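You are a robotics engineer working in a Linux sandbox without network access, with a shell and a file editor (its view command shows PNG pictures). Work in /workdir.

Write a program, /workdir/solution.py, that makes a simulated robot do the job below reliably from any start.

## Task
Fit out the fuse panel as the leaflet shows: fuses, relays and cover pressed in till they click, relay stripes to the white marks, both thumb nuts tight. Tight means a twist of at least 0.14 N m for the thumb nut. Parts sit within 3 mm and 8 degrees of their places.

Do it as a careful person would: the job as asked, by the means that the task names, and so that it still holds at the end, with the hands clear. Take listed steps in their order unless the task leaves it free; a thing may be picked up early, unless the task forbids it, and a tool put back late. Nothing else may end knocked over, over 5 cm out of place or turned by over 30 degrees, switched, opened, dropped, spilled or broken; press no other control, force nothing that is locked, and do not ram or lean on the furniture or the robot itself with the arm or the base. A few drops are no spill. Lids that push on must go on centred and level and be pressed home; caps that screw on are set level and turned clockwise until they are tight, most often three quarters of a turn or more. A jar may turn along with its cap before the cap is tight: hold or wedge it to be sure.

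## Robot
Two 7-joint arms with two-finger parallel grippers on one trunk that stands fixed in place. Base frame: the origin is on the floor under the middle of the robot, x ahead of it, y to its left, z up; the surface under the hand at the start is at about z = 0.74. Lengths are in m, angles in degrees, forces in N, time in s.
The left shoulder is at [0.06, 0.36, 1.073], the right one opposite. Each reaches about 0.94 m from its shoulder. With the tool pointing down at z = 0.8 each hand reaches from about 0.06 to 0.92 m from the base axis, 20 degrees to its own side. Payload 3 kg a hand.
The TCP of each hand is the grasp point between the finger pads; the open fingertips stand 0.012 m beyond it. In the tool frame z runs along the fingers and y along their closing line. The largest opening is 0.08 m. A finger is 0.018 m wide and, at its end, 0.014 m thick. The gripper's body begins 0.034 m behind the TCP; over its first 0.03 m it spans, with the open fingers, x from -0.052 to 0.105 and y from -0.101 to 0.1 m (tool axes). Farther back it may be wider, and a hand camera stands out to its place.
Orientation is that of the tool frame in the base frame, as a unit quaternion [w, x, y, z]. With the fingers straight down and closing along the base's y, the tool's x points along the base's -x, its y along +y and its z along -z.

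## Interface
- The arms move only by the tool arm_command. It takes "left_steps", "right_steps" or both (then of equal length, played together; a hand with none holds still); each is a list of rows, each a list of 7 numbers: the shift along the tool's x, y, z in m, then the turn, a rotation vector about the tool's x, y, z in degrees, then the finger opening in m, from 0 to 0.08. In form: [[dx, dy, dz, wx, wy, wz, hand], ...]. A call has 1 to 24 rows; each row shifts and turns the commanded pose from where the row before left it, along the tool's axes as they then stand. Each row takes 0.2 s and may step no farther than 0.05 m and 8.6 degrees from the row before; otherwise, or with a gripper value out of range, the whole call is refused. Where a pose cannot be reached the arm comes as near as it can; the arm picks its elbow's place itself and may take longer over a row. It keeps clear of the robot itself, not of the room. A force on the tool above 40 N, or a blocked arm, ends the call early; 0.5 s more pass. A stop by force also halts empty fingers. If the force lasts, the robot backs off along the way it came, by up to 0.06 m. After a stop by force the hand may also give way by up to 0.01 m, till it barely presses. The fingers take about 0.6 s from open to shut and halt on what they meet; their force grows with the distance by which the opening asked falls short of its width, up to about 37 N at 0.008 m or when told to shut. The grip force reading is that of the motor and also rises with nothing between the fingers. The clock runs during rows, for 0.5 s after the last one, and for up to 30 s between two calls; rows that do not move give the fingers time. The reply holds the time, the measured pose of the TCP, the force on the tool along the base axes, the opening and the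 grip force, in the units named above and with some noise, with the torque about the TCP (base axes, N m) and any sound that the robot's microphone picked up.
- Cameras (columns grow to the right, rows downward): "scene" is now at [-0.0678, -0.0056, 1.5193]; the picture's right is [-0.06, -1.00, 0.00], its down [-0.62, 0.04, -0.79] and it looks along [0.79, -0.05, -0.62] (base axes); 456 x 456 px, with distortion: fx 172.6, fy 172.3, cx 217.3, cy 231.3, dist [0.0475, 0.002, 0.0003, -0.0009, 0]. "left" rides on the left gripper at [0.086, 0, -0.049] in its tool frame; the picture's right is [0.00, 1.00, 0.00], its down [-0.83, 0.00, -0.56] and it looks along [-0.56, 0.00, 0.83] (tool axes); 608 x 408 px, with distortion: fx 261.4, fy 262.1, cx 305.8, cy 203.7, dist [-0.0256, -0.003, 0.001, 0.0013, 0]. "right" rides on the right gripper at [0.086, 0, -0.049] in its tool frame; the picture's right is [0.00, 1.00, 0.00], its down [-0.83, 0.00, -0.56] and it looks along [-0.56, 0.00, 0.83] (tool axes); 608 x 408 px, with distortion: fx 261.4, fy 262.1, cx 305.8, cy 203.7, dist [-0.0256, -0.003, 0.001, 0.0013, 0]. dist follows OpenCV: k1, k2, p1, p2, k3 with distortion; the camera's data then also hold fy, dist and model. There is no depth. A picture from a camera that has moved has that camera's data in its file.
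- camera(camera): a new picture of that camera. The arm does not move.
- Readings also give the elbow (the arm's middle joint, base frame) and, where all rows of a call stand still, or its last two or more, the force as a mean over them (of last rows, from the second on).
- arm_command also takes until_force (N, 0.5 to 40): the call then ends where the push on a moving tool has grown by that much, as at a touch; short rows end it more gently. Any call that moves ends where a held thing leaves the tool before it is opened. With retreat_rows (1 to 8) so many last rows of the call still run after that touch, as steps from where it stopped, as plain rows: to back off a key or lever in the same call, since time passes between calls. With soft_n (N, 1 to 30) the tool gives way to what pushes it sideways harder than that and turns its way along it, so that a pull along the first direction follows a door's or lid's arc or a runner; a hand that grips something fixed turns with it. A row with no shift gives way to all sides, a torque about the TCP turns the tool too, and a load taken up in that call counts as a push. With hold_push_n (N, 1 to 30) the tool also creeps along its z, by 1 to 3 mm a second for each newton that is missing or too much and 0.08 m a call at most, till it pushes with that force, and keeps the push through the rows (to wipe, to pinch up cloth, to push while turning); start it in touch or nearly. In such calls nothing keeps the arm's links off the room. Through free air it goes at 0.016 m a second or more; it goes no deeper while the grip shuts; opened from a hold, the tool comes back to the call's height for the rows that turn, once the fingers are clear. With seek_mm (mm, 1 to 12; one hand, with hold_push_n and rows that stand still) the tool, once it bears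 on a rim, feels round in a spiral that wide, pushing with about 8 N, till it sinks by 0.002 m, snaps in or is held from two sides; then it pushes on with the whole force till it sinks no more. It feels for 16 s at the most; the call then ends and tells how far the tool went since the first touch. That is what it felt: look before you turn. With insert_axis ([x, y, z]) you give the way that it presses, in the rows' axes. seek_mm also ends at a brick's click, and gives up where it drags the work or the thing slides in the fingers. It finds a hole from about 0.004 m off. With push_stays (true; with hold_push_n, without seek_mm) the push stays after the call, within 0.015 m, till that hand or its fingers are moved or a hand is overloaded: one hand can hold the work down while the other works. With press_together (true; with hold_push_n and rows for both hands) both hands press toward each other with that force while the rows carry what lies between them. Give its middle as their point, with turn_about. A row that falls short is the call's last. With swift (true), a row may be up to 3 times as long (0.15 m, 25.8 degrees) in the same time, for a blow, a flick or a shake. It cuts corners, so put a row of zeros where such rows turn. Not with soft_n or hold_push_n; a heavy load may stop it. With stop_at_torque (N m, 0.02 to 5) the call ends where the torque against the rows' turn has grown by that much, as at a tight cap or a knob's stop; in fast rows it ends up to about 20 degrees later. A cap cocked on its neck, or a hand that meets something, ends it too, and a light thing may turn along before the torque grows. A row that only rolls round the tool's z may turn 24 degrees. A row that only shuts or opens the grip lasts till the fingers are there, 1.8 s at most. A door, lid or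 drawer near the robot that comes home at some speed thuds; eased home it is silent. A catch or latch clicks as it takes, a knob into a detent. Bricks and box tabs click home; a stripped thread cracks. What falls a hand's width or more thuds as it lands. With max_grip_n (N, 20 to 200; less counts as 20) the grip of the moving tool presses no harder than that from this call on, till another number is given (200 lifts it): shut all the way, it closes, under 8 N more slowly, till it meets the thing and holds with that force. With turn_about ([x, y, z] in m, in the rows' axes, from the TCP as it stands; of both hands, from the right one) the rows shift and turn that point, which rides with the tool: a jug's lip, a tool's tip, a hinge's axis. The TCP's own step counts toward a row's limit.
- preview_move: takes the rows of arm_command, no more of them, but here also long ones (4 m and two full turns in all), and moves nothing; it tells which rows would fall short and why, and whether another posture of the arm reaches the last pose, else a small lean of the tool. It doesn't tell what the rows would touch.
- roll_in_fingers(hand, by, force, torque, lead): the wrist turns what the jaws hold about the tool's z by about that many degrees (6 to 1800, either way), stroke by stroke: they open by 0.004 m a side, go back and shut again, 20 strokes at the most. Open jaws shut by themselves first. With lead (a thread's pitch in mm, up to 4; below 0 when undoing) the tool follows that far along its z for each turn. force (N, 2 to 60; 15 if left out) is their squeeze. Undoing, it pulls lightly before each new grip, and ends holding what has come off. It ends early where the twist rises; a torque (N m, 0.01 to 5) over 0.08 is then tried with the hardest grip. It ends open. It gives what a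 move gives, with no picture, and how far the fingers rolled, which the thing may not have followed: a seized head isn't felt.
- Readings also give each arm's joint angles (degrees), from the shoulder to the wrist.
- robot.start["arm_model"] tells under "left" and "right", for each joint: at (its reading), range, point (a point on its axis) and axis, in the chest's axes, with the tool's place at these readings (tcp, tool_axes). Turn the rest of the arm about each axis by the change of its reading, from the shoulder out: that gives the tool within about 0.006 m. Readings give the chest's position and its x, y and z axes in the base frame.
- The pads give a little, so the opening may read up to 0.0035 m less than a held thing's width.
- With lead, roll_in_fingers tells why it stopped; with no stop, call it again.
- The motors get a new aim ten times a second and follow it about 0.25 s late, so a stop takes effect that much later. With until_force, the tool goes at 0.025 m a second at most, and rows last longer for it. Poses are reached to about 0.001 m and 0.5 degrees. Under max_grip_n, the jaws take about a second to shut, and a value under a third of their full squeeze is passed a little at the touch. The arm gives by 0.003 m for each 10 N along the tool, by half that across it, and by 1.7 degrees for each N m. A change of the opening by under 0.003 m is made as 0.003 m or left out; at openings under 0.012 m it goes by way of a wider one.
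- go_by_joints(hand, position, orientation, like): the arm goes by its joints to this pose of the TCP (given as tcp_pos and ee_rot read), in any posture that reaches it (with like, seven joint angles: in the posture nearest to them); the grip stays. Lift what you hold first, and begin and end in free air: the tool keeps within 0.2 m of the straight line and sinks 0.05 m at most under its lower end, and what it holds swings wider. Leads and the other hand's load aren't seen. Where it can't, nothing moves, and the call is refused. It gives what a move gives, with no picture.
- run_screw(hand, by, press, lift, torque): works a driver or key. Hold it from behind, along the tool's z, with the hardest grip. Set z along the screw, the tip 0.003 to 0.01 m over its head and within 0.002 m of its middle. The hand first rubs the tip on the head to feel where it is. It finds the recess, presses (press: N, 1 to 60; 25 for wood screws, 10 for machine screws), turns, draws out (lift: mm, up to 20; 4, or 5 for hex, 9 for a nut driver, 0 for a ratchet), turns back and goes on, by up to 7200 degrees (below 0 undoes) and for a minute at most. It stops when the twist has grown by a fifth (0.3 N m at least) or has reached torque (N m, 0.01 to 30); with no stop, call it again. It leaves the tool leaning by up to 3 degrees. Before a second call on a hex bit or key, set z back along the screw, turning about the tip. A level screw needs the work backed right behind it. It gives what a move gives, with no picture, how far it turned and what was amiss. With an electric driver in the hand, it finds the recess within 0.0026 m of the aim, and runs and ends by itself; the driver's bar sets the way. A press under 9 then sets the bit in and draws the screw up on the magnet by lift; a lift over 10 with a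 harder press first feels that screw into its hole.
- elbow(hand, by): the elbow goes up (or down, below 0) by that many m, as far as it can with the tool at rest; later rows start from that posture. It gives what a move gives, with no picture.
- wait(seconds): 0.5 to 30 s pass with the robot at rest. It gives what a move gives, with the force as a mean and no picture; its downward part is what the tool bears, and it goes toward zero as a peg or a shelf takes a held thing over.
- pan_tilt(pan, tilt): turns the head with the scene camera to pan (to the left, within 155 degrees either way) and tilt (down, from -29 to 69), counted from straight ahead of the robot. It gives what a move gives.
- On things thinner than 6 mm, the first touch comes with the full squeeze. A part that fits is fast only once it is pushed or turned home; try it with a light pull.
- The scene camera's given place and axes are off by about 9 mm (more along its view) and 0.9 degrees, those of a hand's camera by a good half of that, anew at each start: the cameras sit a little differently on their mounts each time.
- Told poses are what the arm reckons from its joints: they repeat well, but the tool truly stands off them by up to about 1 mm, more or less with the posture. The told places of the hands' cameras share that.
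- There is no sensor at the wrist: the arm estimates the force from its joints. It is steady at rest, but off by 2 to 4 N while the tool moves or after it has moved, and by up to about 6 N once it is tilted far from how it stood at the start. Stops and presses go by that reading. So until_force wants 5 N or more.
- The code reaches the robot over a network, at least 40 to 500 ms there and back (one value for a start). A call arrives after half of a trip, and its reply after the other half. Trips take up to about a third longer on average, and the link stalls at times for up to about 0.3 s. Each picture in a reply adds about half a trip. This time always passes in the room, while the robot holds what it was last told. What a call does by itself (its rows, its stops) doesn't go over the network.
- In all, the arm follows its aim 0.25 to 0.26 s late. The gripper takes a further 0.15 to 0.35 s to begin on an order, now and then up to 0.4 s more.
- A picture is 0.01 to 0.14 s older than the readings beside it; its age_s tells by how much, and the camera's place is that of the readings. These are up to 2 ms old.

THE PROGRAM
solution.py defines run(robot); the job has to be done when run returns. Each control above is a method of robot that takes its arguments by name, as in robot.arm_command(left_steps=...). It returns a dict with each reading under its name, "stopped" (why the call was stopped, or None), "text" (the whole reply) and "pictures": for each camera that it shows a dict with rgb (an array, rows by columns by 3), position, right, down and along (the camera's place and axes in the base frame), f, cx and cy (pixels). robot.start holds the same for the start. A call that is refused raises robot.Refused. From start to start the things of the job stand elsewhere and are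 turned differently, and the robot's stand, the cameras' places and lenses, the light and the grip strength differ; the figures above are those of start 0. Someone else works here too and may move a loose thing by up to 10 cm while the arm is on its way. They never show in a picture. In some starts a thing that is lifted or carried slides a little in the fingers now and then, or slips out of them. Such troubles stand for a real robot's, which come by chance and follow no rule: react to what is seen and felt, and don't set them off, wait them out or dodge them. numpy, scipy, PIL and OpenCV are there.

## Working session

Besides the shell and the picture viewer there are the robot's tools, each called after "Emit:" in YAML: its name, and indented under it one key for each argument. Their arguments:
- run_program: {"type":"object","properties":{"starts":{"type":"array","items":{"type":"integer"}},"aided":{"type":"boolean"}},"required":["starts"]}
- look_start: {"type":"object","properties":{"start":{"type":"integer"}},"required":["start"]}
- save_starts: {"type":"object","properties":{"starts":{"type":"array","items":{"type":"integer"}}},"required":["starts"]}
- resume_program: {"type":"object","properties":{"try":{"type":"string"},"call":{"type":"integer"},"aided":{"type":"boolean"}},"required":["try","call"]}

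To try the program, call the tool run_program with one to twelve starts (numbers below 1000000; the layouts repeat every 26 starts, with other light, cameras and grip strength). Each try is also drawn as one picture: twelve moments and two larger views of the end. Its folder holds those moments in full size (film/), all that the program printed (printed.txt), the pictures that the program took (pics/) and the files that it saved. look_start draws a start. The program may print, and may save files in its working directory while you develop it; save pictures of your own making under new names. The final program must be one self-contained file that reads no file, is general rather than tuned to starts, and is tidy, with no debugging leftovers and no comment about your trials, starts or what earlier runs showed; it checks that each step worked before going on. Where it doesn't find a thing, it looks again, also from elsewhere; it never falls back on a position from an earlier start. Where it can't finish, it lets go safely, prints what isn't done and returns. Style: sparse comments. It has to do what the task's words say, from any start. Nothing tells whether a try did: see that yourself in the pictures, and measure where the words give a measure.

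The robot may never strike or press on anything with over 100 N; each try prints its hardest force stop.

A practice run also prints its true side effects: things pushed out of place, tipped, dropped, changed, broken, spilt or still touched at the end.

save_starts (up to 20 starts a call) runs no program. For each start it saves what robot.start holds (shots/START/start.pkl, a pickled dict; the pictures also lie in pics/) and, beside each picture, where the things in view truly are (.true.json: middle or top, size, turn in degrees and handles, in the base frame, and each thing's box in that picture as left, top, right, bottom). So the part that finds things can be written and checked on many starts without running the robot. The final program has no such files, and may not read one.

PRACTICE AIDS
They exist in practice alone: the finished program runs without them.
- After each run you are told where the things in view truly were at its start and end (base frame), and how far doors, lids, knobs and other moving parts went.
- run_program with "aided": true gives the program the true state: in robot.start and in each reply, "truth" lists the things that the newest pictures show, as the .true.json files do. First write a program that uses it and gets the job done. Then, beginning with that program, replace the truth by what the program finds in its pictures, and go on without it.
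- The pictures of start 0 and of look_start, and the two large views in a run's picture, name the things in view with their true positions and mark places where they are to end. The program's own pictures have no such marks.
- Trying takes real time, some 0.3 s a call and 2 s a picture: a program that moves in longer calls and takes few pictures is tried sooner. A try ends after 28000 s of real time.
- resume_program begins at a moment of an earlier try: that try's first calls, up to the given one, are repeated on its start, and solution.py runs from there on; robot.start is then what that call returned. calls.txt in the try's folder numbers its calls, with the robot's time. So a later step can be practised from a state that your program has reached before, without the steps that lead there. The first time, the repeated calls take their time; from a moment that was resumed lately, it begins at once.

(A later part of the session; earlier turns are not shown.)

```bash
cd /workdir; cat src/g_job.py
```

```text
# ---------------------------------------------------------------- the job

TABLE = 0.74
CRUISE = 0.88
FINGERTIP = 13.3 * MM
GIVE = 0.7 * MM  # of the arm, for each newton
MEETING = np.array([0.48, 0, 0.87])
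# Camera shots for the left arm, mirrored for the right: x, y, distance, yaw, pitch.
WIDE_SHOTS = [[(0.54, 0.14, 0.36, 0, -20), (0.62, 0.42, 0.36, 0, -20), (0.76, 0.27, 0.33, -90, -25)],
              [(0.42, 0.12, 0.32, -40, -15), (0.50, 0.45, 0.34, 30, -15), (0.80, 0.42, 0.32, -20, -10)],
              [(0.40, 0.30, 0.34, -90, -25), (0.66, 0.55, 0.34, 60, -15), (0.78, 0.10, 0.32, -70, -20)]]
PANEL_SHOTS = [(0.26, -100, 8), (0.28, -150, -30), (0.26, 10, 8)]
NUDGES = np.array([(0, 0, 0), (0, 0, 0), (1.2, 0, 0), (-1.2, 0, 0), (0, 1.2, 0), (0, -1.2, 0)]) * MM


class Job:
    def __init__(self, robot):
        state = dict(robot.start)
        self.arms = [Arm(robot, side, state) for side in ('left', 'right')]
        self.bench = Bench(None, TABLE)
        self.planner = Planner(self.bench, self.arms)
        self.todo, self.failed_grips, self.surveys = list(SEATS), [], 0

    def other(self, arm):
        return self.arms[arm is self.arms[0]]

    # -------- moving

    def travel(self, arm, goal):
        """Through free air, by way of greater heights and the parking place if need be."""
        def lifted(pose, level):
            return shift(max(level - spot(pose)[2], 0) * Z) @ pose

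        distance, angle = apart(arm.pose, goal)
        if distance < 0.03 and angle < 12:
            return self.go(arm, goal)
        for start, end, detour in ((0, 0, 0), (CRUISE, 0, 0), (0, CRUISE, 0), (CRUISE, CRUISE, 0),
                                   (CRUISE, CRUISE + 0.06, 0), (CRUISE, CRUISE, 1), (CRUISE + 0.06, CRUISE + 0.06, 1)):
            first, stops = lifted(arm.pose, start), [self.parking(arm)] * detour + [lifted(goal, end)]
            postures, strain = arm.chain.solve(np.array(stops))
            setting_out = arm.chain.descend(first[None], arm.joints[None], 8)[0]
            if np.isfinite(strain).all() and self.planner.clear_swing(arm, np.vstack([setting_out, postures])):
                self.go(arm, first)
                if all(arm.swing(stop, posture) for stop, posture in zip(stops, postures)):
                    return self.go(arm, goal)
                self.check_load(arm)
        raise Setback('no free way for the arm')

    def go(self, arm, goal):
        stopped = apart(arm.pose, goal)[0] > 2 * MM and arm.move(goal)
        self.check_load(arm)
        if stopped:
            raise Setback('the hand met something on its way')

    def check_load(self, arm):
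        if arm.load and not arm.holds():
            self.bench.loose.append(Part(arm.load.kind, shift([*spot(arm.pose)[:2], self.bench.table])))
            arm.load = None
            raise Setback('it slipped out of the fingers')

    @staticmethod
    def parking(arm):
        return shift([0.42, 0.42 * arm.sign, 1.02]) @ downward()

    def park(self, arm):
        if apart(arm.pose, self.parking(arm))[0] > 0.01:
            self.travel(arm, self.parking(arm))

    def bring(self, arm, goal):
        self.park(self.other(arm))
        self.travel(arm, goal)

    # -------- looking

    def shoot(self, shots):
        """Pictures from those of the shots (point, distance, yaw, pitch) that the arms can get to."""
        views = []
        for arm in self.arms:
            for point, distance, yaw, pitch in shots(arm.sign):
                with contextlib.suppress(Setback):
                    self.bring(arm, aimed(arm, np.array(point), distance, yaw * arm.sign, pitch))
                    views.append(arm.look())
        return views

    def survey(self):
        """Look the table over, from other places each time, and take stock."""
        bench, shots = self.bench, WIDE_SHOTS[self.surveys % len(WIDE_SHOTS)]
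        self.surveys += 1
        if bench.panel is not None and shots is not WIDE_SHOTS[0]:
            shots = shots + WIDE_SHOTS[0]
        for arm in self.arms:
            arm.grip(0.08)
        views = self.shoot(lambda side: [((x, y * side, TABLE), *rest) for x, y, *rest in shots])
        panel = bench.panel
        if panel is None:
            for arm in self.arms:
                arm.camera.balance(views)
            panel, clarity = Overhead(views, TABLE, 0.005).locate(PANEL.pieces[:2], 0, span(40, 2.5))
            if clarity < 0.3:
                raise Setback('the panel was not found')
        views += self.shoot(lambda side: [(carry(panel, [0.05, -0.03, 0.02]), *shot) for shot in PANEL_SHOTS])
        if bench.panel is None:
            bench.panel = calibrate(views, panel)
            bench.table = bench.panel[2, 3]
        bench.find_stands(views)
        bench.take_stock(views, [seat.kind for seat in self.todo])

    def inspect(self, part):
        """A close look from two sides; the part as it is found there or nearby, else None."""
        bench, kind = self.bench, part.kind
        for _ in range(3):
            distance = 0.25 if kind is FUSE_COVER or part.merit == 0 else 0.175
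            arm, poses = self.planner.lookouts(spot(part.pose), distance)
            views = []
            for pose in poses:
                self.bring(arm, pose)
                if arm.width < 0.07:
                    arm.grip(0.08)
                views.append(arm.look())
            bench.forget(part)
            seen = bench.identify(views, kind, part.pose)
            if seen.merit < LIKELY or bench.known(seen):
                overhead = Overhead(views, bench.table, centre=spot(part.pose), half=(0.2, 0.2))
                seen = max((thing for thing in bench.search(views, overhead, kind, 1) if not bench.known(thing)),
                           key=lambda thing: thing.merit, default=seen)
                if seen.merit < LIKELY or bench.known(seen):
                    return None
            if part.merit and apart(seen.pose, part.pose)[0] < 0.025:
                bench.loose.append(seen)
                return seen
            part = seen

    def find(self, kind):
        for surveys in range(4):
            for part in sorted(self.bench.of_kind(kind), key=lambda part: -part.merit):
                with contextlib.suppress(Setback):
                    if seen := self.inspect(part):
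                        return seen
            if surveys < 3:
                self.survey()
        raise LookupError

    def measure(self, arm):
        """See how the load sits in the fingers."""
        view = arm.look()
        self.check_load(arm)
        seen = find_held(view, arm.load)
        if seen.merit > 0.1:
            arm.load = seen
        return view

    # -------- handling

    def pick(self, part, seat=None):
        bench = self.bench
        grasp = self.planner.grasp(part, seat, self.failed_grips)
        if grasp is None:
            raise Setback('there is no room to grip it')
        arm, tool = grasp.arm, grasp.tool
        self.failed_grips.append(tool)
        self.bring(arm, tool @ shift(-HOVER * Z))
        arm.grip(grasp.opening)
        seen = follow(arm.look(), part, bench.fixtures())
        if seen is None:
            raise Setback('it has moved')
        tool = shift(spot(seen.pose) - spot(part.pose)) @ tool
        self.go(arm, tool @ shift(-0.025 * Z))
        if not arm.move(tool, step=0.004, until_force=8):
            arm.move(tool)
        if apart(arm.pose, tool)[0] > 4 * MM:
            self.go(arm, tool @ shift(-HOVER * Z))
            raise Setback('the fingers met something on their way down')
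        held = shift((spot(inverse(arm.pose) @ tool)) * [1, 0, 1]) @ grasp.load.pose
        arm.grip(0, max_grip_n=200)
        if not 0.6 * grasp.load.width < arm.width < grasp.load.width + 5 * MM:
            arm.grip(grasp.opening)
            self.go(arm, tool @ shift(-HOVER * Z))
            raise Setback('the jaws missed it')
        bench.forget(part)
        arm.load = Part(part.kind, held, width=arm.width + MM)
        if arm.rise(0.014, step=0.004, until_force=25) and arm.holds():
            self.release(arm, grasp.opening - arm.width)
            raise Setback('it is stuck')
        self.go(arm, shift(0.02 * Z) @ arm.pose @ shift(-0.02 * Z))
        self.failed_grips.pop()
        return arm

    def release(self, arm, clearance, height=0.05):
        """Let go and draw back; the part counts as loose till it is known to be fitted."""
        load, arm.load = arm.load, None
        part = Part(load.kind, arm.pose @ load.pose, SURE)
        self.bench.loose.append(part)
        arm.grip(load.width + clearance)
        arm.rise(height, step=0.015)
        return part

    def lay_down(self, arm):
        tool = self.planner.siding(arm)
        self.bring(arm, shift(0.05 * Z) @ tool)
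        self.go(arm, shift(0.012 * Z) @ tool)
        arm.move(tool, step=0.003, until_force=7)
        self.check_load(arm)
        self.release(arm, 0.02)

    def hand_over(self, giver):
        """The two hands meet in a V with the load at its foot; the other one takes the head."""
        taker, relative = self.other(giver), handover(giver.load)
        spread = degrees_from(relative[2, 2])
        stance = turn(X, -giver.sign * (spread / 2 - 4)) @ downward(-90 * giver.sign)
        self.bring(giver, shift(MEETING + (spread - 98) * 0.8 * MM * Z) @ stance)
        self.measure(giver)
        relative = handover(giver.load)
        if relative is None:
            return giver
        goal, load = giver.pose @ relative, giver.load
        taker.grip(load.width + 0.018)
        self.travel(taker, goal @ shift(-0.07 * Z))
        try:
            self.go(taker, goal @ shift(-0.018 * Z))
            taker.move(goal, step=0.004, until_force=8)
            self.check_load(giver)
            if apart(taker.pose, goal)[0] > 3 * MM:
                raise Setback('the hands did not meet')
            held = inverse(taker.pose) @ giver.pose @ load.pose
            taker.grip(0, max_grip_n=200)
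            if abs(taker.width + MM - load.width) > 4 * MM:
                raise Setback('the other hand missed it')
        except Setback:
            taker.grip(load.width + 0.018)
            taker.move(goal @ shift(-0.08 * Z))
            raise
        held[1, 3] = 0
        giver.load, taker.load = None, Part(load.kind, held, width=taker.width + MM)
        giver.grip(load.width + 0.016)
        giver.move(giver.pose @ shift(-0.08 * Z))
        self.park(giver)
        self.measure(taker)
        return taker

    # -------- fitting

    def offer(self, arm, seat, within):
        """Lower the load onto its seat till it touches within that height of home."""
        bench = self.bench
        for nudge in NUDGES:
            seating = self.planner.seating(arm, arm.load, seat)
            if seating is None:
                raise Setback('it sits badly in the fingers')
            self.bring(arm, shift((seat.entry + 0.016) * Z) @ seating @ inverse(arm.load.pose))
            view = self.measure(arm)
            if apart(seating, arm.pose @ arm.load.pose)[1] > 10:
                continue
            offset = panel_offset(view, bench.panel, bench.fixtures() + arm.load.boxes.at(view.tool))
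            home = shift(offset + nudge) @ seating @ inverse(arm.load.pose)
            if not arm.settle(shift((seat.entry + 0.004) * Z) @ home):
                arm.rise(-seat.entry - 0.006, step=0.003, until_force=7)
            self.check_load(arm)
            if spot(arm.pose)[2] - spot(home)[2] < within:
                return
            arm.rise(0.02, step=0.005)
        raise Setback('it did not go onto its seat')

    def prod(self, arm, seat, force):
        """Press on the part with shut fingertips; whether it stands at the height of its place."""
        top = self.bench.panel @ seat.pose @ shift(-seat.kind.half[2] * Z)
        tool = shift(spot(top) + FINGERTIP * Z) @ downward(heading(-arm.pose[:3, 0]))
        arm.grip(0)
        self.go(arm, shift(0.016 * Z) @ tool)
        arm.rise(-0.022 - GIVE * force, step=0.003, until_force=force)
        height = spot(arm.pose)[2] - spot(tool)[2]
        arm.rise(0.05)
        return abs(height) < 3 * MM

    def press_in(self, arm, seat):
        clicks = arm.clicks
        self.offer(arm, seat, 9 * MM)
        for force in (24, 34):
            if arm.clicks == clicks:
                arm.rise(-0.008 - GIVE * force, step=0.002, until_force=force)
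                self.check_load(arm)
        part = self.release(arm, 0.009)
        if arm.clicks == clicks and not self.prod(arm, seat, 34) and arm.clicks == clicks:
            raise Setback('it did not click')
        return part

    def lay_link(self, arm, seat):
        self.offer(arm, seat, 8.5 * MM)
        part = self.release(arm, 0.012, 0.035)
        if not self.prod(arm, seat, 8):
            raise Setback('it does not lie flat on its studs')
        return part

    def start_thread(self, arm, seat):
        """Turn the nut onto its stud, and try it with a light pull; where the stud's axis is."""
        for _ in range(3):
            self.offer(arm, seat, 10 * MM)
            centre = spot(arm.load.pose)
            axis = carry(arm.pose, centre)
            arm.roll(min(arm.free_roll(arm.joints)[1], 270), 12, hold_push_n=5, turn_about=[*centre[:2], 0])
            self.check_load(arm)
            start = arm.pose
            arm.rise(0.009, step=0.002, until_force=7)
            if spot(arm.pose)[2] - spot(start)[2] < 5 * MM:
                return axis
        raise Setback('the thread did not take')

    def screw_on(self, arm, seat):
        """Run the nut down in light strokes, then tighten it slowly with the full grip."""
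        axis, width = self.start_thread(arm, seat), arm.load.width
        centre = np.r_[axis[:2], spot(self.bench.panel @ seat.pose)[2] + 7 * MM]
        part, snug = self.release(arm, 0.008, 0), False
        for _ in range(14):
            arm.roll(-min(arm.free_roll(arm.joints)[0], 280), 22)
            arm.move(shift(centre) @ downward(heading(-arm.pose[:3, 0])))
            arm.grip(0, max_grip_n=200 if snug else 26)
            if abs(arm.width + MM - width) > 4 * MM:
                break
            tight = snug and arm.roll(60, 2.5, stop_at_torque=0.25)
            snug = not snug and arm.roll(min(arm.free_roll(arm.joints)[1], 280), 14, stop_at_torque=0.22)
            arm.grip(width + 0.008)
            if tight:
                arm.rise(0.04)
                if self.prod(arm, seat, 7):
                    return part
                arm.grip(width + 0.008)
        arm.grip(width + 0.008)
        raise Setback('it did not screw down tight')

    def fit(self, seat):
        planner, part = self.planner, self.find(seat.kind)
        if planner.grip_ease(part) < 0 and (blocker := planner.blocker(part)):
            self.put_aside(blocker)
            return False
        arm = self.pick(part, seat)
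        if planner.seating(arm, arm.load, seat) is None and planner.can_finish(arm, arm.load, seat):
            arm = self.hand_over(arm)
        if planner.seating(arm, arm.load, seat) is None:
            self.lay_down(arm)
            return False
        fitting = {MAIN_LINK: self.lay_link, THUMB_NUT: self.screw_on}.get(seat.kind, self.press_in)
        self.bench.forget(fitting(arm, seat))
        return True

    def put_aside(self, part):
        if part := self.inspect(part):
            self.lay_down(self.pick(part))

    def stand_down(self):
        """Put down what is held and take the hands away."""
        for arm in sorted(self.arms, key=lambda arm: arm.load is not None):
            with contextlib.suppress(Setback):
                self.check_load(arm)
                if arm.load:
                    self.lay_down(arm)
            with contextlib.suppress(Setback):
                self.park(arm)

    def persist(self, step, attempts):
        """Try the step till it reports success."""
        for _ in range(attempts):
            try:
                if step() is not False:
                    return True
            except Setback:
                self.stand_down()
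        return False

    def carry_out(self):
        if not self.persist(self.survey, 3):
            return
        for part in list(self.bench.loose):
            if part in self.bench.loose and self.planner.crowded(part):
                self.persist(lambda: self.put_aside(part), 1)
        while self.todo and self.persist(lambda: self.fit(self.todo[0]), 10):
            seat = self.todo.pop(0)
            self.bench.fitted.append(Part(seat.kind, self.bench.panel @ seat.pose))
            self.failed_grips = []


def run(robot):
    job = Job(robot)
    with contextlib.suppress(LookupError):
        job.carry_out()
    job.stand_down()
    print('Not done: ' + ', '.join(seat.name for seat in job.todo) if job.todo else 'The panel is fitted out.')
```

```bash
cd /workdir; cat dev/build.sh dev/hooks.py dev/log.py dev/dry.py dev/ov.py
```

```text
cd /workdir; (cat src/*.py; echo "_SUBSET = ${1:-range(16)}"; cat dev/hooks.py dev/log.py) > solution.py; python3 -m pyflakes solution.py 2>/dev/null | head; python3 -c "import solution"

def _hooks(log):
    import functools, sys
    g = globals(); log.views = []; log.events = []
    def fmt(v):
        if isinstance(v, Part):
            p = v.pose; return f"<{v.kind.name} m{v.merit:.2f} {np.round(spot(p)*1e3,1).tolist()} z{np.round(p[:3,2],2).tolist()} x{np.round(p[:3,0],2).tolist()} w{v.width*1e3:.1f}>"
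        if isinstance(v, Grasp): return f"G(s{v.score:.1f} {v.arm.side} {fmt(v.tool)} open{v.opening*1e3:.0f} {fmt(v.load)})"
        if isinstance(v, Arm): return v.side
        if isinstance(v, (Seat, Kind)): return v.name
        if isinstance(v, np.ndarray) and v.shape == (4, 4): return f"T({np.round(spot(v)*1e3,1).tolist()} yaw{heading(-v[:3,0]):.0f} tilt{degrees_from(-v[2,2]):.0f})"
        if isinstance(v, np.ndarray) and v.size == 3: return str(np.round(v*1e3,2).tolist())
        if isinstance(v, (float, np.floating)): return f'{v:.4f}'
        if isinstance(v, (bool, np.bool_, int, str, type(None))): return str(v)
        return ''
    def wrap(owner, name, enter=False):
        f = owner[name] if isinstance(owner, dict) else owner.__dict__[name]
        static = isinstance(f, staticmethod); f = f.__func__ if static else f
        def w(*a, **k):
            args = ' '.join(filter(None, map(fmt, a)))
            if enter: log.note('>>', name, args)
            n = log.n; t = _time.process_time()
            try: r = f(*a, **k)
            except Setback as e:
                if not hasattr(e, 'seen'):
                    e.seen = 1; log.note('!! SETBACK in', name, args, ':', e); log.events.append(f"{log.job.todo[0].name if log.job.todo else ''}@{len(log.calls)} {name}: {e}")
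                raise
            if not enter or r is not None: log.note('<<', name, '' if enter else args, '=', fmt(r))
            if name in ('find_held', 'follow') and r is not None: log.views.append((name, a[0].n, a[0].pose, a[0].opening, r.kind.name, a[0].tool @ r.pose if name == 'find_held' else r.pose, r.merit, a[1].pose))
            if name == 'inspect' and r is not None:
                for v in log.last[-2:]: log.views.append((name, v.n, v.pose, v.opening, r.kind.name, r.pose, r.merit, a[1].pose))
            if name == 'survey' and log.job.surveys == 1: log.job.todo = [SEATS[i] for i in _SUBSET]
            if name in ('survey', 'fit'): dump()
            if name == 'survey': log.note('   stock', *[fmt(p) + '\n' for p in log.job.bench.loose])
            if name == 'lay_down': log.events.append('lay')
            if name == 'survey' and log.job.surveys > 1: log.events.append('survey')
            return r
        if isinstance(owner, dict): owner[name] = w
        else: setattr(owner, name, staticmethod(w) if static else w)
    def dump():
        j = log.job; b = j.bench
        log.states.append(dict(call=len(log.calls), panel=b.panel, stands=(b.stands.poses, b.stands.halves), leaflet=(b.leaflet.poses, b.leaflet.halves), loose=[(p.kind.name, p.pose, p.merit) for p in b.loose], todo=len(j.todo), fitted=[(p.kind.name, p.pose) for p in b.fitted], mounts={a.side: (a.camera.told, a.camera.mount, a.camera.tint) for a in j.arms}))
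        _pickle.dump((log.states, log.views), open('dev.pkl', 'wb'))
    log.states = []; log.last = []; log.dump = dump
    for n in 'survey inspect pick lay_down hand_over offer press_in lay_link start_thread screw_on fit put_aside stand_down prod'.split(): wrap(Job, n, True)
    for n in ('find_held', 'follow', 'panel_offset', 'calibrate'): wrap(g, n)
    wrap(Bench, 'identify') if 0 else None
    grasp = Planner.grasp
    def grasp2(s, part, seat=None, failed=None):
        r = grasp(s, part, seat, failed or ())
        if failed is not None: log.note('   grasp', fmt(r))
        return r
    Planner.grasp = grasp2
    look = Arm.look
    def look2(s):
        v = look(s); v.n = log.n - 1; log.last = log.last[-2:] + [v]; return v
    Arm.look = look2
    init = Job.__init__
    def init2(s, robot): log.job = s; init(s, robot)
    Job.__init__ = init2
    def finish():
        j = log.job; dump(); print('EV', '; '.join(log.events)[:900])
        if j.bench.panel is not None:
            a = j.arms[1]
            for d, yaw, pitch in ((0.2, 0, 0), (0.2, 110, -15)):
                j.bring(a, aimed(a, carry(j.bench.panel, [.03, -.03, .04]), d + .03, yaw, pitch)); a.grip(.08); a.look()
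            j.park(a)
    log.finish = finish


# ---- development logging (never part of the final program)
import pickle as _pickle, time as _time, traceback as _tb
class _Logged:
    def __init__(s, robot):
        s._r = robot; s.start = robot.start; s.Refused = robot.Refused; s.calls = []; s.n = 0; s.t = 0
        s.f = open('trace.txt', 'w'); s.t0 = _time.time()
        _pickle.dump(robot.start, open('start.pkl', 'wb'))
    def note(s, *a):
        print(f'[{len(s.calls)}]', *a, file=s.f, flush=True)
    def __getattr__(s, name):
        def call(**k):
            try:
                r = getattr(s._r, name)(**k)
            except s.Refused as e:
                s.note('REFUSED', name, str(e)[:300]); raise
            rec = {a: b for a, b in r.items() if a != 'pictures'}
            rec['call'] = name; rec['args'] = k
            if name == 'camera':
                p = dict(r['pictures'][k['camera']]); p.pop('rgb'); rec['picture'] = p; rec['n'] = s.n
                _pickle.dump(r['pictures'][k['camera']], open(f'p{s.n:03d}.pkl', 'wb'))
                s.calls.append(rec); s.note('  picture', s.n, k['camera']); s.n += 1
            else:
                h = k.get('hand') or ('left' if 'left_steps' in k else 'right')
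                txt = ' | '.join(l for l in r['text'].split('\n') if not l.startswith(('left_', 'right_', 'chest', 'head', 'time_s', 'left joints', 'right joints', 'stops so far')))
                rows = k.get(h + '_steps', [])
                opt = {a: b for a, b in k.items() if not a.endswith('_steps') and a not in ('hand', 'position', 'orientation', 'like')}
                s.calls.append(rec)
                s.note(' ', name[:6], h[0], len(rows), rows[-1][6] if rows else '', opt or '', 't', r.get('time_s'), r.get(h + '_tcp_pos'), 'F', r.get(h + '_force'), 'Mz', r.get(h + '_moment', [0] * 3)[2], 'w', r.get(h + '_grip_width'),
                       'q', [round(v) for v in r.get(h + '_joint angles', [])], ('like ' + str([round(v) for v in k['like']])) if 'like' in k else '', txt.replace('the commanded pose now lies on the row','').replace('the force on the tool changed by as much as was asked','FORCE')[:200])
            return r
        return call
_run = run
def run(robot):
    global _LOG
    _LOG = _Logged(robot)
    try:
        _hooks(_LOG) if '_hooks' in globals() else None
        _run(_LOG)
        _LOG.finish() if '_hooks' in globals() else None
    except Exception:
        _LOG.note(_tb.format_exc()); print(_tb.format_exc()[-900:]); _LOG.dump() if '_hooks' in globals() else None
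    finally:
        _LOG.note('real', round(_time.time() - _LOG.t0), 'cpu', round(_time.process_time()))
        _pickle.dump(_LOG.calls, open('calls.pkl', 'wb')); _LOG.f.close()
"""dry.py runs...: survey stock vs truth, and planner scores offline"""
from acc import *
class R:
    def __init__(s,run): s.start=start(run)
def bench_of(run,i=0):
    d=load(run)[0][i]; b=Bench(d['panel'],d['panel'][2,3]); b.stands=Boxes(*d['stands']); b.rest=Boxes(b.stands.poses[-2:],b.stands.halves[-2:]); b.leaflet=Boxes(*d['leaflet'])
    b.loose=[Part(KINDS[n],P,m) for n,P,m in d['loose']]; b.fitted=[Part(KINDS[n],P) for n,P in d.get('fitted',[])]
    r=R(run); st=dict(r.start); arms=[Arm(r,h,st) for h in('left','right')]
    for a in arms: a.camera.told,a.camera.mount,a.camera.tint=d['mounts'][a.side]
    return b,Planner(b,arms),arms
if __name__=='__main__':
  for run in sys.argv[1:]:
    b,pl,arms=bench_of(run); T=truth(int(run.split('start')[1])%26); row=[]; used=set()
    for p in b.loose:
        c=[t for t in T if t['name']==p.kind.name]; m=middle(p.kind,p.pose); tt=min(c,key=lambda t:length(t['centre']-m)); d=length(tt['centre']-m)*1e3
        if d<15: used.add(id(tt))
        seat=[s for s in SEATS if s.kind is p.kind][0]; g=pl.grasp(p,seat); on=g is not None and pl.can_finish(g.arm,g.load,seat)
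        if d>3 or p.merit<.7 or not on or g.score<1.5: row.append(f"{p.kind.name} {np.round(m[:2]*100).astype(int)} m{p.merit:.2f} d{d:.1f} "+(f"s{g.score:.1f}{'' if on else ' lay'}" if g else 'NOGRASP'))
    row+=[f"MISSED {t['name']} {t['centre']}" for t in T if id(t) not in used]
    print(run,len(b.loose),' | '.join(row),flush=True)
"""ov.py run n... : overlay fitted contours on logged views"""
from data import *
exec(source())
KINDS={k.name:k for k in [*FUSES.values(),*RELAYS.values(),THUMB_NUT,MAIN_LINK,FUSE_COVER]}
def load(run): return pickle.load(open(f'/workdir/runs/{run}/dev.pkl','rb'))
class Cam: pass
def view(run,n,states=None):
    states=states or load(run)[0]; cs=calls(run); i=[i for i,c in enumerate(cs) if c.get('n')==n][0]; c=dict(cs[i-1]); c.update(cs[i]); side=c['args']['camera']
    cam=Camera.__new__(Camera); cam.told,cam.mount,cam.tint=states[-1]['mounts'][side]
    v=View(pic(run,n),cam,c[side+'_grip_width']); v.call=c; return v
def tile(v,kind,poses,size=330,half=None,text=''):
    c=v.project(spot(poses[0])); half=half or (np.linalg.norm(kind.shape.corners,axis=1).max()+.006)/v.grain(spot(poses[0])); s=size/2/half
    M=np.array([[-s,0,size/2+s*c[0]],[0,-s,size/2+s*c[1]]])
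    im=cv2.warpAffine((v.rgb[...,::-1]**.75*255).astype('u1'),M,(size,size),flags=cv2.INTER_CUBIC)
    for P,col in zip(poses,[(0,0,255),(0,255,0),(255,255,0)]):
        k,e,p,nn=kind.shape.outline(P[None],spot(v.pose)); p=p[v.sees(p)]
        for u in v.project(p)@M[:,:2].T+M[:,2]: cv2.circle(im,tuple(np.round(u*16).astype(int)),20,col,-1,cv2.LINE_AA,4)
    cv2.putText(im,text,(3,14),0,.45,(255,0,255),1); return im
def sheet(ims,cols=4,out='/workdir/tmp/o.png'):
    while len(ims)%cols: ims.append(np.zeros_like(ims[0]))
    cv2.imwrite(out,np.vstack([np.hstack(ims[i:i+cols]) for i in range(0,len(ims),cols)]))
if __name__=='__main__':
    ims=[]; run=sys.argv[1]
    for a in sys.argv[2:]:
        if ':' in a: run,a=a.split(':')
        states,views=load(run)
        for name,n,cp,op,kn,P,m,prior in views:
            if n==int(a):
                v=view(run,n,states); ims.append(tile(v,KINDS[kn],[P],text=f'{n} {name} {m:.2f}'))
    sheet(ims,min(4,len(ims)))
```

```bash
cd /workdir; ls runs; awk '/>> screw_on/{f=1} f' runs/018_start15/trace.txt | cut -c1-260 | head -130
```

```text
002_start1
004_start0
005_start0
006_start0
006_start26
007_start0
008_start0
009_start0
010_start0
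011_start0
012_start0
013_start0
013_start1
013_start10
013_start11
013_start2
013_start3
013_start4
013_start5
013_start6
013_start7
013_start8
013_start9
014_start0
015_start0
016_start0
016_start3
017_start12
017_start13
017_start14
018_start15
018_start16
[89] >> screw_on left thumb nut 1
[89] >> start_thread left thumb nut 1
[89] >> offer left thumb nut 1 0.0100
[90]   go_by_ l 0   t 158.2 [0.6382, -0.0669, 0.8803] F [-1.1, 0.8, -1.6] Mz -0.04 w 0.02 q [34, 42, 3, 84, -2, 53, 78] like [33, 42, 4, 84, -3, 53, 78] 
[91]   arm_co l 3 0.0  t 159.5 [0.6383, -0.0672, 0.8098] F [0.3, 0.6, 1.4] Mz 0.06 w 0.02 q [34, 49, 2, 84, -2, 47, 78]  
[92]   arm_co l 1 0.0  t 160.4 [0.6381, -0.0669, 0.8096] F [0.4, 0.8, 1.2] Mz 0.06 w 0.02 q [34, 49, 2, 84, -2, 47, 78]  
[93]   picture 19 left
[93] << find_held <thumb nut m0.00 [-0.6, 0.0, 5.6] z[-0.0, 0.0, 1.0] x[-0.17, -0.98, -0.0] w21.0> = <thumb nut m0.60 [-0.5, 0.1, 5.7] z[-0.0, -0.0, 1.0] x[-0.17, -0.98, -0.0] w21.0>
[93] << panel_offset T([629.1, 75.6, 739.9] yaw-180 tilt180) = [-0.4, 0.68, 0.22]
[94]   arm_co l 1 0.0  t 161.6 [0.6381, -0.067, 0.8047] F [0.5, -0.7, 1.3] Mz -0.01 w 0.02 q [35, 50, 2, 84, -3, 46, 78]  
[95]   arm_co l 2 0.0  t 162.6 [0.6378, -0.0658, 0.7983] F [-0.6, 0.1, 0.8] Mz 0.06 w 0.02 q [34, 50, 2, 84, -2, 46, 78]  
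[96]   arm_co l 5 0.0 {'until_force': 7} t 164.1 [0.6385, -0.0672, 0.7922] F [3.3, -3.2, -1.1] Mz 0.08 w 0.02 q [34, 51, 2, 83, -2, 46, 78]  stopped in row 4 (left hand): FORCE; 's line, as far along as the tool got
[97]   arm_co l 22 0.0 {'hold_push_n': 5, 'turn_about': [np.float64(-0.0004852939912087795), np.float64(0.00010792541280979506), 0]} t 169.1 [0.6392, -0.0673, 0.7916] F [0.8, -2.1, 5.9] Mz 0.01 w 0.02 q [4, 63, 43, 80, -47, 56, -164]  
[98]   arm_co l 5 0.0 {'until_force': 7} t 170.2 [0.6391, -0.0673, 0.7916] F [4.6, -4.6, -0.4] Mz -0.01 w 0.02 q [4, 62, 43, 80, -47, 56, -164]  stopped in row 2 (left hand): FORCE; 's line, as far along as the tool got
[98] << start_thread  = [638.79, -66.81, 786.48]
[99]   arm_co l 1 0.029  t 171.9 [0.6391, -0.0673, 0.7916] F [-0.3, -0.7, 0.8] Mz 0.0 w 0.0289 q [4, 62, 43, 80, -47, 56, -164]  
[100]   arm_co l 1 0.029  t 172.8 [0.6391, -0.0673, 0.7916] F [-0.4, -0.9, 0.8] Mz 0.0 w 0.0289 q [4, 62, 43, 80, -47, 56, -164]  
[101]   arm_co l 12 0.029  t 175.8 [0.6382, -0.0662, 0.7923] F [-1.0, 0.0, -0.6] Mz 0.08 w 0.0289 q [36, 51, 1, 83, 0, 46, 73]  
[102]   arm_co l 1 0.029  t 176.6 [0.6382, -0.0662, 0.7871] F [0.1, -0.7, 0.0] Mz 0.18 w 0.0289 q [36, 51, 0, 83, 0, 45, 73]  
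[103]   arm_co l 1 0.0 {'max_grip_n': 26} t 177.8 [0.6391, -0.0667, 0.7873] F [1.3, -2.2, 0.3] Mz 0.09 w 0.0189 q [36, 52, 0, 83, 0, 45, 73]  
[104]   arm_co l 19 0.0 {'stop_at_torque': 0.22} t 182.7 [0.6388, -0.0668, 0.7864] F [0.7, -2.8, 0.8] Mz 0.06 w 0.0189 q [5, 63, 43, 80, -47, 56, -163]  
[105]   arm_co l 1 0.029  t 183.9 [0.6389, -0.0656, 0.7866] F [-0.7, -1.8, -0.9] Mz 0.04 w 0.0289 q [5, 63, 43, 80, -47, 56, -163]  
[106]   arm_co l 12 0.029  t 187.0 [0.6388, -0.0667, 0.7871] F [-0.2, 0.7, -0.6] Mz -0.1 w 0.0289 q [36, 52, 0, 83, 0, 45, 74]  
[107]   arm_co l 1 0.029  t 187.8 [0.6389, -0.0665, 0.7866] F [-0.1, -0.4, 0.0] Mz -0.05 w 0.0289 q [36, 52, 0, 83, -1, 45, 74]  
[108]   arm_co l 1 0.0 {'max_grip_n': 26} t 188.9 [0.6391, -0.0669, 0.7867] F [0.4, -3.0, 0.8] Mz -0.04 w 0.0197 q [36, 52, 0, 83, -1, 45, 74]  
[109]   arm_co l 19 0.0 {'stop_at_torque': 0.22} t 191.6 [0.6388, -0.0667, 0.7863] F [-2.1, -0.2, -0.3] Mz 0.05 w 0.0189 q [23, 54, 17, 82, -19, 47, -13]  stopped in row 9 (left hand): the torque grew by the amount asked; the commanded pose is now the measured
[110]   arm_co l 1 0.029  t 192.8 [0.6389, -0.0667, 0.7864] F [-1.4, -1.5, -0.2] Mz 0.03 w 0.0289 q [23, 54, 17, 82, -19, 47, -13]  
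[111]   arm_co l 5 0.029  t 194.5 [0.6385, -0.0664, 0.7867] F [-0.2, -2.8, -0.5] Mz 0.01 w 0.0289 q [39, 52, -3, 83, 3, 46, 85]  
[112]   arm_co l 1 0.029  t 195.3 [0.6388, -0.0676, 0.7868] F [-0.3, -1.0, -0.5] Mz 0.04 w 0.0289 q [39, 52, -3, 83, 3, 45, 84]  
[113]   arm_co l 1 0.0 {'max_grip_n': 200} t 196.6 [0.6388, -0.0668, 0.7865] F [-2.4, -0.4, -0.7] Mz 0.01 w 0.02 q [38, 52, -3, 83, 3, 46, 84]  
[114]   arm_co l 24 0.0 {'stop_at_torque': 0.25} t 203.2 [0.6387, -0.0667, 0.7863] F [0.8, -2.3, 0.1] Mz -0.06 w 0.02 q [30, 52, 8, 83, -9, 46, 31]  
[115]   arm_co l 1 0.029  t 205.4 [0.6386, -0.0666, 0.787] F [-1.3, -2.1, -0.4] Mz -0.07 w 0.0292 q [30, 52, 8, 83, -9, 46, 30]  
[116]   arm_co l 3 0.029  t 206.7 [0.6393, -0.0673, 0.7876] F [-0.1, -0.8, -1.0] Mz -0.04 w 0.0292 q [40, 52, -4, 83, 5, 45, 89]  
[117]   arm_co l 1 0.029  t 207.5 [0.6384, -0.0666, 0.7876] F [0.5, -1.7, 0.8] Mz -0.13 w 0.0292 q [40, 52, -4, 83, 5, 46, 89]  
[118]   arm_co l 1 0.0 {'max_grip_n': 26} t 208.7 [0.6389, -0.067, 0.7874] F [0.8, -4.5, 0.2] Mz -0.15 w 0.0189 q [40, 52, -4, 82, 5, 46, 89]  
[119]   arm_co l 20 0.0 {'stop_at_torque': 0.22} t 213.4 [0.6389, -0.0667, 0.7867] F [-1.3, 2.6, 1.1] Mz 0.04 w 0.0189 q [18, 55, 23, 81, -26, 49, -44]  stopped in row 12 (left hand): the torque grew by the amount asked; the commanded pose is now the measured 
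[120]   arm_co l 1 0.029  t 214.4 [0.6389, -0.0668, 0.7868] F [-1.0, 0.1, 1.1] Mz 0.03 w 0.0289 q [18, 55, 23, 81, -26, 49, -44]  
[121]   arm_co l 7 0.029  t 216.6 [0.6392, -0.0663, 0.787] F [-1.0, -0.5, -0.8] Mz -0.02 w 0.0289 q [38, 52, -2, 82, 2, 47, 82]  
[122]   arm_co l 1 0.029  t 217.5 [0.6389, -0.0675, 0.7873] F [0.5, -0.6, -0.3] Mz -0.09 w 0.0289 q [38, 52, -2, 83, 2, 45, 82]  
[123]   arm_co l 1 0.0 {'max_grip_n': 200} t 218.7 [0.6385, -0.0675, 0.7874] F [-0.5, -1.3, 1.5] Mz -0.05 w 0.0189 q [38, 52, -2, 83, 2, 45, 82]  
[124]   arm_co l 24 0.0 {'stop_at_torque': 0.25} t 225.0 [0.6381, -0.0666, 0.7874] F [0.1, -1.0, 1.6] Mz -0.02 w 0.0189 q [30, 52, 9, 83, -10, 46, 28]  
[125]   arm_co l 1 0.029  t 226.0 [0.6381, -0.0667, 0.7874] F [0.2, -1.5, 1.6] Mz -0.04 w 0.0289 q [30, 52, 9, 83, -10, 46, 28]  
[126]   arm_co l 4 0.029  t 227.4 [0.6387, -0.0674, 0.7875] F [-1.0, -0.1, -0.7] Mz -0.07 w 0.0289 q [40, 52, -4, 83, 5, 45, 89]  
[127]   arm_co l 1 0.029  t 228.3 [0.6389, -0.0661, 0.7875] F [0.3, -1.4, 0.0] Mz -0.12 w 0.0289 q [40, 52, -4, 83, 4, 45, 88]  
[128]   arm_co l 1 0.0 {'max_grip_n': 26} t 229.5 [0.639, -0.0668, 0.7874] F [1.0, -2.7, 1.3] Mz -0.12 w 0.0203 q [40, 52, -4, 83, 4, 45, 88]  
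[129]   arm_co l 20 0.0 {'stop_at_torque': 0.22} t 232.2 [0.639, -0.0668, 0.7872] F [-2.3, -1.2, 1.2] Mz 0.16 w 0.0203 q [27, 52, 11, 83, -12, 46, 12]  stopped in row 7 (left hand): the torque grew by the amount asked; the commanded pose is now the measured on
[130]   arm_co l 1 0.029  t 233.4 [0.639, -0.0668, 0.7871] F [-2.5, -1.2, 1.3] Mz 0.15 w 0.0294 q [27, 52, 11, 83, -12, 46, 12]  
[131]   arm_co l 4 0.029  t 234.9 [0.6387, -0.067, 0.7865] F [1.0, -0.4, 0.7] Mz -0.11 w 0.0294 q [40, 52, -4, 83, 5, 46, 87]  
[132]   arm_co l 1 0.029  t 235.8 [0.6389, -0.0671, 0.7877] F [0.7, 0.2, 0.3] Mz -0.13 w 0.0294 q [40, 52, -4, 83, 5, 46, 87]  
[133]   arm_co l 1 0.0 {'max_grip_n': 200} t 237.1 [0.6389, -0.067, 0.7875] F [0.5, 0.1, 0.3] Mz -0.12 w 0.0203 q [40, 52, -4, 83, 5, 46, 87]  
[134]   arm_co l 24 0.0 {'stop_at_torque': 0.25} t 245.3 [0.6389, -0.0669, 0.7874] F [-0.3, 0.3, 0.1] Mz -0.02 w 0.02 q [31, 52, 6, 82, -7, 46, 33]  
[135]   arm_co l 1 0.029  t 246.9 [0.6388, -0.067, 0.7874] F [-0.7, 0.5, -1.0] Mz -0.03 w 0.0292 q [31, 52, 7, 82, -7, 46, 33]  
[136]   arm_co l 3 0.029  t 248.1 [0.6396, -0.0667, 0.7881] F [-0.1, -1.3, 0.2] Mz -0.08 w 0.0292 q [41, 52, -5, 82, 6, 46, 90]  
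[137]   arm_co l 1 0.029  t 248.9 [0.6385, -0.0669, 0.7877] F [-0.6, -0.8, 0.7] Mz -0.01 w 0.0292 q [40, 52, -5, 83, 6, 45, 89]  
[138]   arm_co l 1 0.0 {'max_grip_n': 26} t 250.2 [0.6387, -0.067, 0.7874] F [1.0, -1.0, 1.5] Mz 0.04 w 0.02 q [40, 52, -5, 83, 6, 45, 89]  
[139]   arm_co l 20 0.0 {'stop_at_torque': 0.22} t 255.6 [0.6386, -0.0665, 0.7869] F [1.6, -0.8, 0.1] Mz 0.01 w 0.0192 q [6, 62, 41, 81, -46, 54, -161]  
[140]   arm_co l 1 0.029  t 256.6 [0.6384, -0.0669, 0.7872] F [-0.5, 0.1, 0.5] Mz 0.04 w 0.0289 q [6, 62, 41, 81, -46, 54, -161]  
[141]   arm_co l 12 0.029  t 259.7 [0.6382, -0.0664, 0.7873] F [-0.9, -0.7, -0.4] Mz 0.02 w 0.0289 q [38, 51, -1, 83, 1, 45, 73]  
[142]   arm_co l 1 0.029  t 260.5 [0.6387, -0.0671, 0.7874] F [-0.3, -0.7, 0.0] Mz 0.05 w 0.0289 q [37, 52, -1, 83, 2, 46, 73]  
[143]   arm_co l 1 0.0 {'max_grip_n': 26} t 261.7 [0.6385, -0.0673, 0.7873] F [-0.7, -1.1, 0.4] Mz 0.04 w 0.02 q [37, 52, -1, 83, 2, 46, 73]  
[144]   arm_co l 19 0.0 {'stop_at_torque': 0.22} t 266.6 [0.6394, -0.0671, 0.7867] F [-0.5, 0.4, 0.9] Mz -0.05 w 0.0197 q [6, 62, 42, 80, -46, 56, -163]  
[145]   arm_co l 1 0.029  t 268.3 [0.6392, -0.0671, 0.7878] F [-2.0, -1.3, 0.9] Mz -0.08 w 0.0286 q [6, 62, 42, 80, -46, 56, -163]  
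[146]   arm_co l 12 0.029  t 271.3 [0.6394, -0.0667, 0.7878] F [-0.3, -1.9, 0.2] Mz -0.17 w 0.0286 q [38, 52, -2, 83, 2, 46, 73]  
[147]   arm_co l 1 0.029  t 272.3 [0.6383, -0.0667, 0.7865] F [-0.3, -1.2, 0.7] Mz -0.18 w 0.0286 q [38, 52, -2, 83, 2, 46, 72]  
[148]   arm_co l 1 0.0 {'max_grip_n': 26} t 273.6 [0.6381, -0.0674, 0.7866] F [-3.4, -0.1, 0.9] Mz -0.16 w 0.0203 q [38, 52, -2, 82, 2, 46, 73]  
[149]   arm_co l 19 0.0 {'stop_at_torque': 0.22} t 276.6 [0.6384, -0.0662, 0.7863] F [-0.4, 0.3, 0.7] Mz 0.03 w 0.02 q [24, 53, 16, 82, -18, 47, -12]  stopped in row 8 (left hand): the torque grew by the amount asked; the commanded pose is now the measured one
[150]   arm_co l 1 0.029  t 277.9 [0.6384, -0.0662, 0.7863] F [-1.4, -0.9, 0.0] Mz -0.02 w 0.0292 q [24, 53, 16, 82, -18, 47, -12]  
[151]   arm_co l 5 0.029  t 279.7 [0.6384, -0.0662, 0.7866] F [-0.4, -1.1, -0.1] Mz 0.0 w 0.0292 q [39, 52, -4, 83, 4, 45, 85]  
[152]   arm_co l 1 0.029  t 280.5 [0.6384, -0.0669, 0.7871] F [0.5, -1.3, -0.6] Mz -0.02 w 0.0292 q [40, 52, -4, 83, 4, 46, 85]  
[153]   arm_co l 1 0.0 {'max_grip_n': 200} t 281.9 [0.6388, -0.0674, 0.7874] F [2.0, -3.1, -0.4] Mz -0.03 w 0.0189 q [40, 52, -4, 83, 4, 46, 85]  
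[154]   arm_co l 24 0.0 {'stop_at_torque': 0.25} t 289.7 [0.6386, -0.0669, 0.7872] F [-0.9, 0.0, 1.2] Mz 0.01 w 0.0189 q [31, 52, 7, 83, -8, 46, 31]  
[155]   arm_co l 1 0.029  t 291.0 [0.6385, -0.0669, 0.7871] F [-0.6, -0.8, 0.2] Mz 0.03 w 0.0289 q [31, 52, 7, 83, -8, 46, 31]  
[156]   arm_co l 3 0.029  t 292.2 [0.6392, -0.066, 0.7872] F [0.1, 0.0, 1.0] Mz 0.08 w 0.0289 q [40, 52, -5, 82, 5, 46, 89]  
[157]   arm_co l 1 0.029  t 293.1 [0.6387, -0.0671, 0.7874] F [0.1, -0.3, -0.4] Mz 0.02 w 0.0289 q [41, 52, -5, 83, 5, 46, 89]  
[158]   arm_co l 1 0.0 {'max_grip_n': 26} t 294.5 [0.6387, -0.067, 0.7876] F [-2.7, 1.1, 0.9] Mz -0.02 w 0.0203 q [40, 52, -5, 83, 5, 45, 89]  
[159]   arm_co l 20 0.0 {'stop_at_torque': 0.22} t 300.0 [0.6391, -0.0672, 0.7868] F [3.5, -1.4, 1.3] Mz 0.03 w 0.0203 q [6, 61, 40, 80, -44, 54, -162]  
[160]   arm_co l 1 0.029  t 301.2 [0.6381, -0.0674, 0.788] F [-0.7, -0.3, -0.9] Mz -0.02 w 0.0292 q [7, 61, 40, 80, -44, 55, -162]  
[161]   arm_co l 12 0.029  t 304.4 [0.638, -0.068, 0.7871] F [-1.8, -1.8, -0.2] Mz 0.04 w 0.0292 q [39, 52, -3, 83, 3, 46, 73]  
[162]   arm_co l 1 0.029  t 305.3 [0.6392, -0.0663, 0.7875] F [0.3, 0.1, 1.5] Mz -0.01 w 0.0292 q [38, 52, -2, 83, 3, 46, 72]  
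[163]   arm_co l 1 0.0 {'max_grip_n': 26} t 306.5 [0.6392, -0.0667, 0.7876] F [1.6, -1.1, 1.1] Mz -0.05 w 0.0194 q [38, 52, -2, 83, 3, 46, 73]  
[164]   arm_co l 19 0.0 {'stop_at_torque': 0.22} t 310.3 [0.639, -0.0663, 0.7872] F [0.5, 0.6, 0.6] Mz 0.09 w 0.0189 q [19, 55, 22, 82, -24, 48, -53]  stopped in row 12 (left hand): the torque grew by the amount asked; the commanded pose is now the measured on
[165]   arm_co l 1 0.029  t 311.3 [0.639, -0.0663, 0.7872] F [1.2, -0.5, 0.4] Mz 0.15 w 0.0289 q [19, 55, 22, 82, -24, 48, -53]  
[166]   arm_co l 7 0.029  t 313.4 [0.6389, -0.0666, 0.7872] F [-1.2, 1.0, 0.4] Mz -0.19 w 0.0289 q [40, 52, -5, 83, 6, 45, 80]  
[167]   arm_co l 1 0.029  t 314.2 [0.6388, -0.0664, 0.7873] F [0.5, -0.2, -0.5] Mz -0.13 w 0.0289 q [40, 52, -5, 83, 5, 46, 81]  
[168]   arm_co l 1 0.0 {'max_grip_n': 200} t 315.5 [0.6391, -0.0667, 0.7874] F [1.4, -1.4, 0.3] Mz -0.21 w 0.02 q [40, 52, -5, 83, 5, 46, 81]  
[169]   arm_co l 24 0.0 {'stop_at_torque': 0.25} t 317.4 [0.639, -0.0668, 0.7873] F [1.3, -1.3, 0.7] Mz -0.11 w 0.0189 q [38, 52, -3, 83, 3, 46, 69]  stopped in row 7 (left hand): the torque grew by the amount asked; the commanded pose is now the measured one
[170]   arm_co l 1 0.029  t 318.7 [0.639, -0.0668, 0.7874] F [0.6, -0.8, 0.6] Mz 0.01 w 0.0289 q [38, 52, -3, 83, 3, 46, 69]  
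[171]   arm_co l 2 0.029  t 319.7 [0.6388, -0.0665, 0.8275] F [0.5, -1.1, 0.1] Mz -0.06 w 0.0289 q [39, 47, -3, 84, 2, 49, 69]  
[171] >> prod left thumb nut 1 7
[172]   arm_co l 1 0.0  t 321.0 [0.6389, -0.0667, 0.8278] F [0.0, -0.9, 0.4] Mz -0.08 w 0.0 q [39, 47, -3, 84, 2, 49, 69]  
[173]   arm_co l 1 0.0  t 322.0 [0.6387, -0.0663, 0.8135] F [-1.4, -1.5, 2.3] Mz -0.05 w 0.0 q [39, 49, -3, 84, 2, 48, 69]  
[174]   arm_co l 9 0.0 {'until_force': 7} t 324.3 [0.6386, -0.0666, 0.7973] F [-0.3, -0.2, 1.1] Mz 0.06 w 0.0 q [38, 51, -3, 83, 3, 46, 69]  stopped in row 9 (left hand): FORCE; 's line, as far along as the tool got
[175]   arm_co l 2 0.0  t 325.4 [0.6387, -0.0664, 0.847] F [-1.0, -0.9, -0.8] Mz -0.06 w 0.0 q [39, 46, -3, 84, 2, 50, 69]  
[175] << prod  = True
[175] << screw_on  = <thumb nut m0.65 [638.7, -67.1, 785.9] z[0.0, -0.01, -1.0] x[0.55, 0.83, -0.0] w0.0>
[175] << fit  = True
[175] >> fit thumb nut 2
[175] >> inspect <thumb nut m0.71 [722.4, -123.2, 748.4] z[-0.0, -0.0, -1.0] x[0.81, 0.58, -0.0] w0.0>
[176]   go_by_ l 0   t 328.4 [0.4199, 0.4199, 1.0201] F [-0.1, -0.2, 0.7] Mz -0.07 w 0.0 q [-5, -29, -4, 156, -2, 53, -8] like [-5, -29, -4, 155, -2, 53, -7] 
[177]   go_by_ r 0   t 331.3 [0.6996, -0.1434, 0.838] F [-0.3, -0.6, -0.3] Mz -0.01 w 0.0799 q [16, 36, 3, 108, 1, 25, -13] like [16, 36, 2, 108, 2, 25, -14] 
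[178]   arm_co r 1 0.08  t 332.1 [0.6996, -0.1436, 0.8382] F [-0.2, -0.6, -0.2] Mz -0.04 w 0.0799 q [16, 36, 3, 108, 1, 25, -13]  
[179]   picture 20 right
[180]   go_by_ r 0   t 335.2 [0.7331, -0.1295, 0.8419] F [-1.7, 0.7, -0.8] Mz -0.1 w 0.0799 q [15, 45, 4, 86, -4, 49, -99] like [17, 45, 2, 87, -2, 49, -100] 
[181]   arm_co r 1 0.08  t 336.0 [0.7332, -0.1293, 0.8422] F [-1.7, 0.7, -0.7] Mz -0.1 w 0.0799 q [16, 45, 4, 86, -4, 49, -99]  
[182]   picture 21 right
[182] << inspect  = <thumb nut m0.68 [722.2, -122.7, 748.3] z[-0.0, -0.0, -1.0] x[0.6, 0.8, -0.0] w0.0>
[182] >> pick <thumb nut m0.68 [722.2, -122.7, 748.3] z[-0.0, -0.0, -1.0] x[0.6, 0.8, -0.0] w0.0> thumb nut 2
[182]    grasp G(s3.3 right T([722.2, -122.7, 753.7] yaw113 tilt0) open34 <thumb nut m0.00 [0.0, 0.0, 5.3] z[-0.0, 0.0, 1.0] x[-0.5, -0.87, -0.0] w20.4>)
[183]   go_by_ r 0   t 339.6 [0.7226, -0.1229, 0.7987] F [0.5, -0.6, 0.6] Mz 0.07 w 0.0799 q [18, 48, 1, 88, -2, 44, -92] like [18, 48, 2, 88, -2, 44, -92] 
[184]   arm_co r 1 0.0344  t 341.2 [0.7222, -0.1227, 0.7984] F [0.4, -1.3, 0.5] Mz 0.03 w 0.034 q [18, 48, 2, 88, -2, 44, -92]  
[185]   arm_co r 1 0.0344  t 342.1 [0.7222, -0.1227, 0.7984] F [0.3, -1.3, 0.5] Mz 0.04 w 0.034 q [18, 48, 2, 88, -2, 44, -92]  
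[186]   picture 22 right
[186] << follow <thumb nut m0.68 [722.2, -122.7, 748.3] z[-0.0, -0.0, -1.0] x[0.6, 0.8, -0.0] w0.0> = <thumb nut m0.53 [722.3, -122.6, 748.4] z[-0.0, 0.0, -1.0] x[0.6, 0.8, 0.0] w0.0>
[187]   arm_co r 1 0.0344  t 343.1 [0.7224, -0.1226, 0.7789] F [-0.2, -1.8, -0.1] Mz 0.03 w 0.034 q [18, 50, 2, 88, -2, 42, -92]  
[188]   arm_co r 7 0.0344 {'until_force': 8} t 345.2 [0.7224, -0.1223, 0.7539] F [0.6, 0.2, 0.2] Mz -0.05 w 0.034 q [18, 53, 2, 86, -2, 40, -92]  
[189]   arm_co r 1 0.0344  t 346.0 [0.7225, -0.1223, 0.7539] F [0.8, 0.3, 0.8] Mz -0.06 w 0.034 q [18, 53, 2, 86, -2, 41, -92]  
[190]   arm_co r 1 0.0 {'max_grip_n': 200} t 347.2 [0.7253, -0.1228, 0.7542] F [8.4, 1.0, -0.1] Mz -0.25 w 0.0189 q [18, 53, 2, 86, -2, 41, -92]  
[191]   arm_co r 4 0.0 {'until_force': 25} t 348.7 [0.7221, -0.1232, 0.7677] F [0.2, -0.6, -1.6] Mz -0.14 w 0.0189 q [18, 51, 2, 87, -2, 42, -92]  
[192]   arm_co r 2 0.0  t 349.7 [0.7225, -0.1233, 0.8068] F [0.5, 0.4, -0.8] Mz -0.05 w 0.0189 q [18, 47, 2, 88, -2, 45, -92]  
[192] << pick  = right
[192] >> screw_on right thumb nut 2
[192] >> start_thread right thumb nut 2
[192] >> offer right thumb nut 2 0.0100
[193]   go_by_ r 0   t 352.6 [0.69, -0.0665, 0.8795] F [0.6, -0.1, 0.0] Mz -0.01 w 0.0189 q [22, 38, 3, 92, -2, 50, -174] like [22, 38, 4, 92, -3, 50, -174] 
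[194]   arm_co r 3 0.0  t 353.9 [0.6903, -0.066, 0.8109] F [-0.1, -0.2, 0.7] Mz 0.04 w 0.0189 q [22, 45, 4, 91, -4, 44, -173]  
[195]   arm_co r 1 0.0  t 354.7 [0.6902, -0.0661, 0.8107] F [0.0, -0.3, -0.2] Mz 0.0 w 0.0189 q [22, 45, 4, 91, -4, 44, -173]  
[196]   picture 23 right
[196] << find_held <thumb nut m0.00 [0.2, 0.0, 5.5] z[-0.0, 0.0, 1.0] x[-0.5, -0.87, -0.0] w19.9> = <thumb nut m0.43 [-0.1, 0.0, 4.9] z[-0.0, 0.0, 1.0] x[-0.5, -0.87, -0.0] w19.9>
[196] << panel_offset T([629.1, 75.6, 739.9] yaw-180 tilt180) = [0.0, 0.0, 0.0]
[197]   arm_co r 1 0.0  t 356.0 [0.6912, -0.066, 0.804] F [0.1, -1.7, -0.3] Mz 0.09 w 0.0189 q [22, 46, 4, 90, -4, 44, -173]  
```

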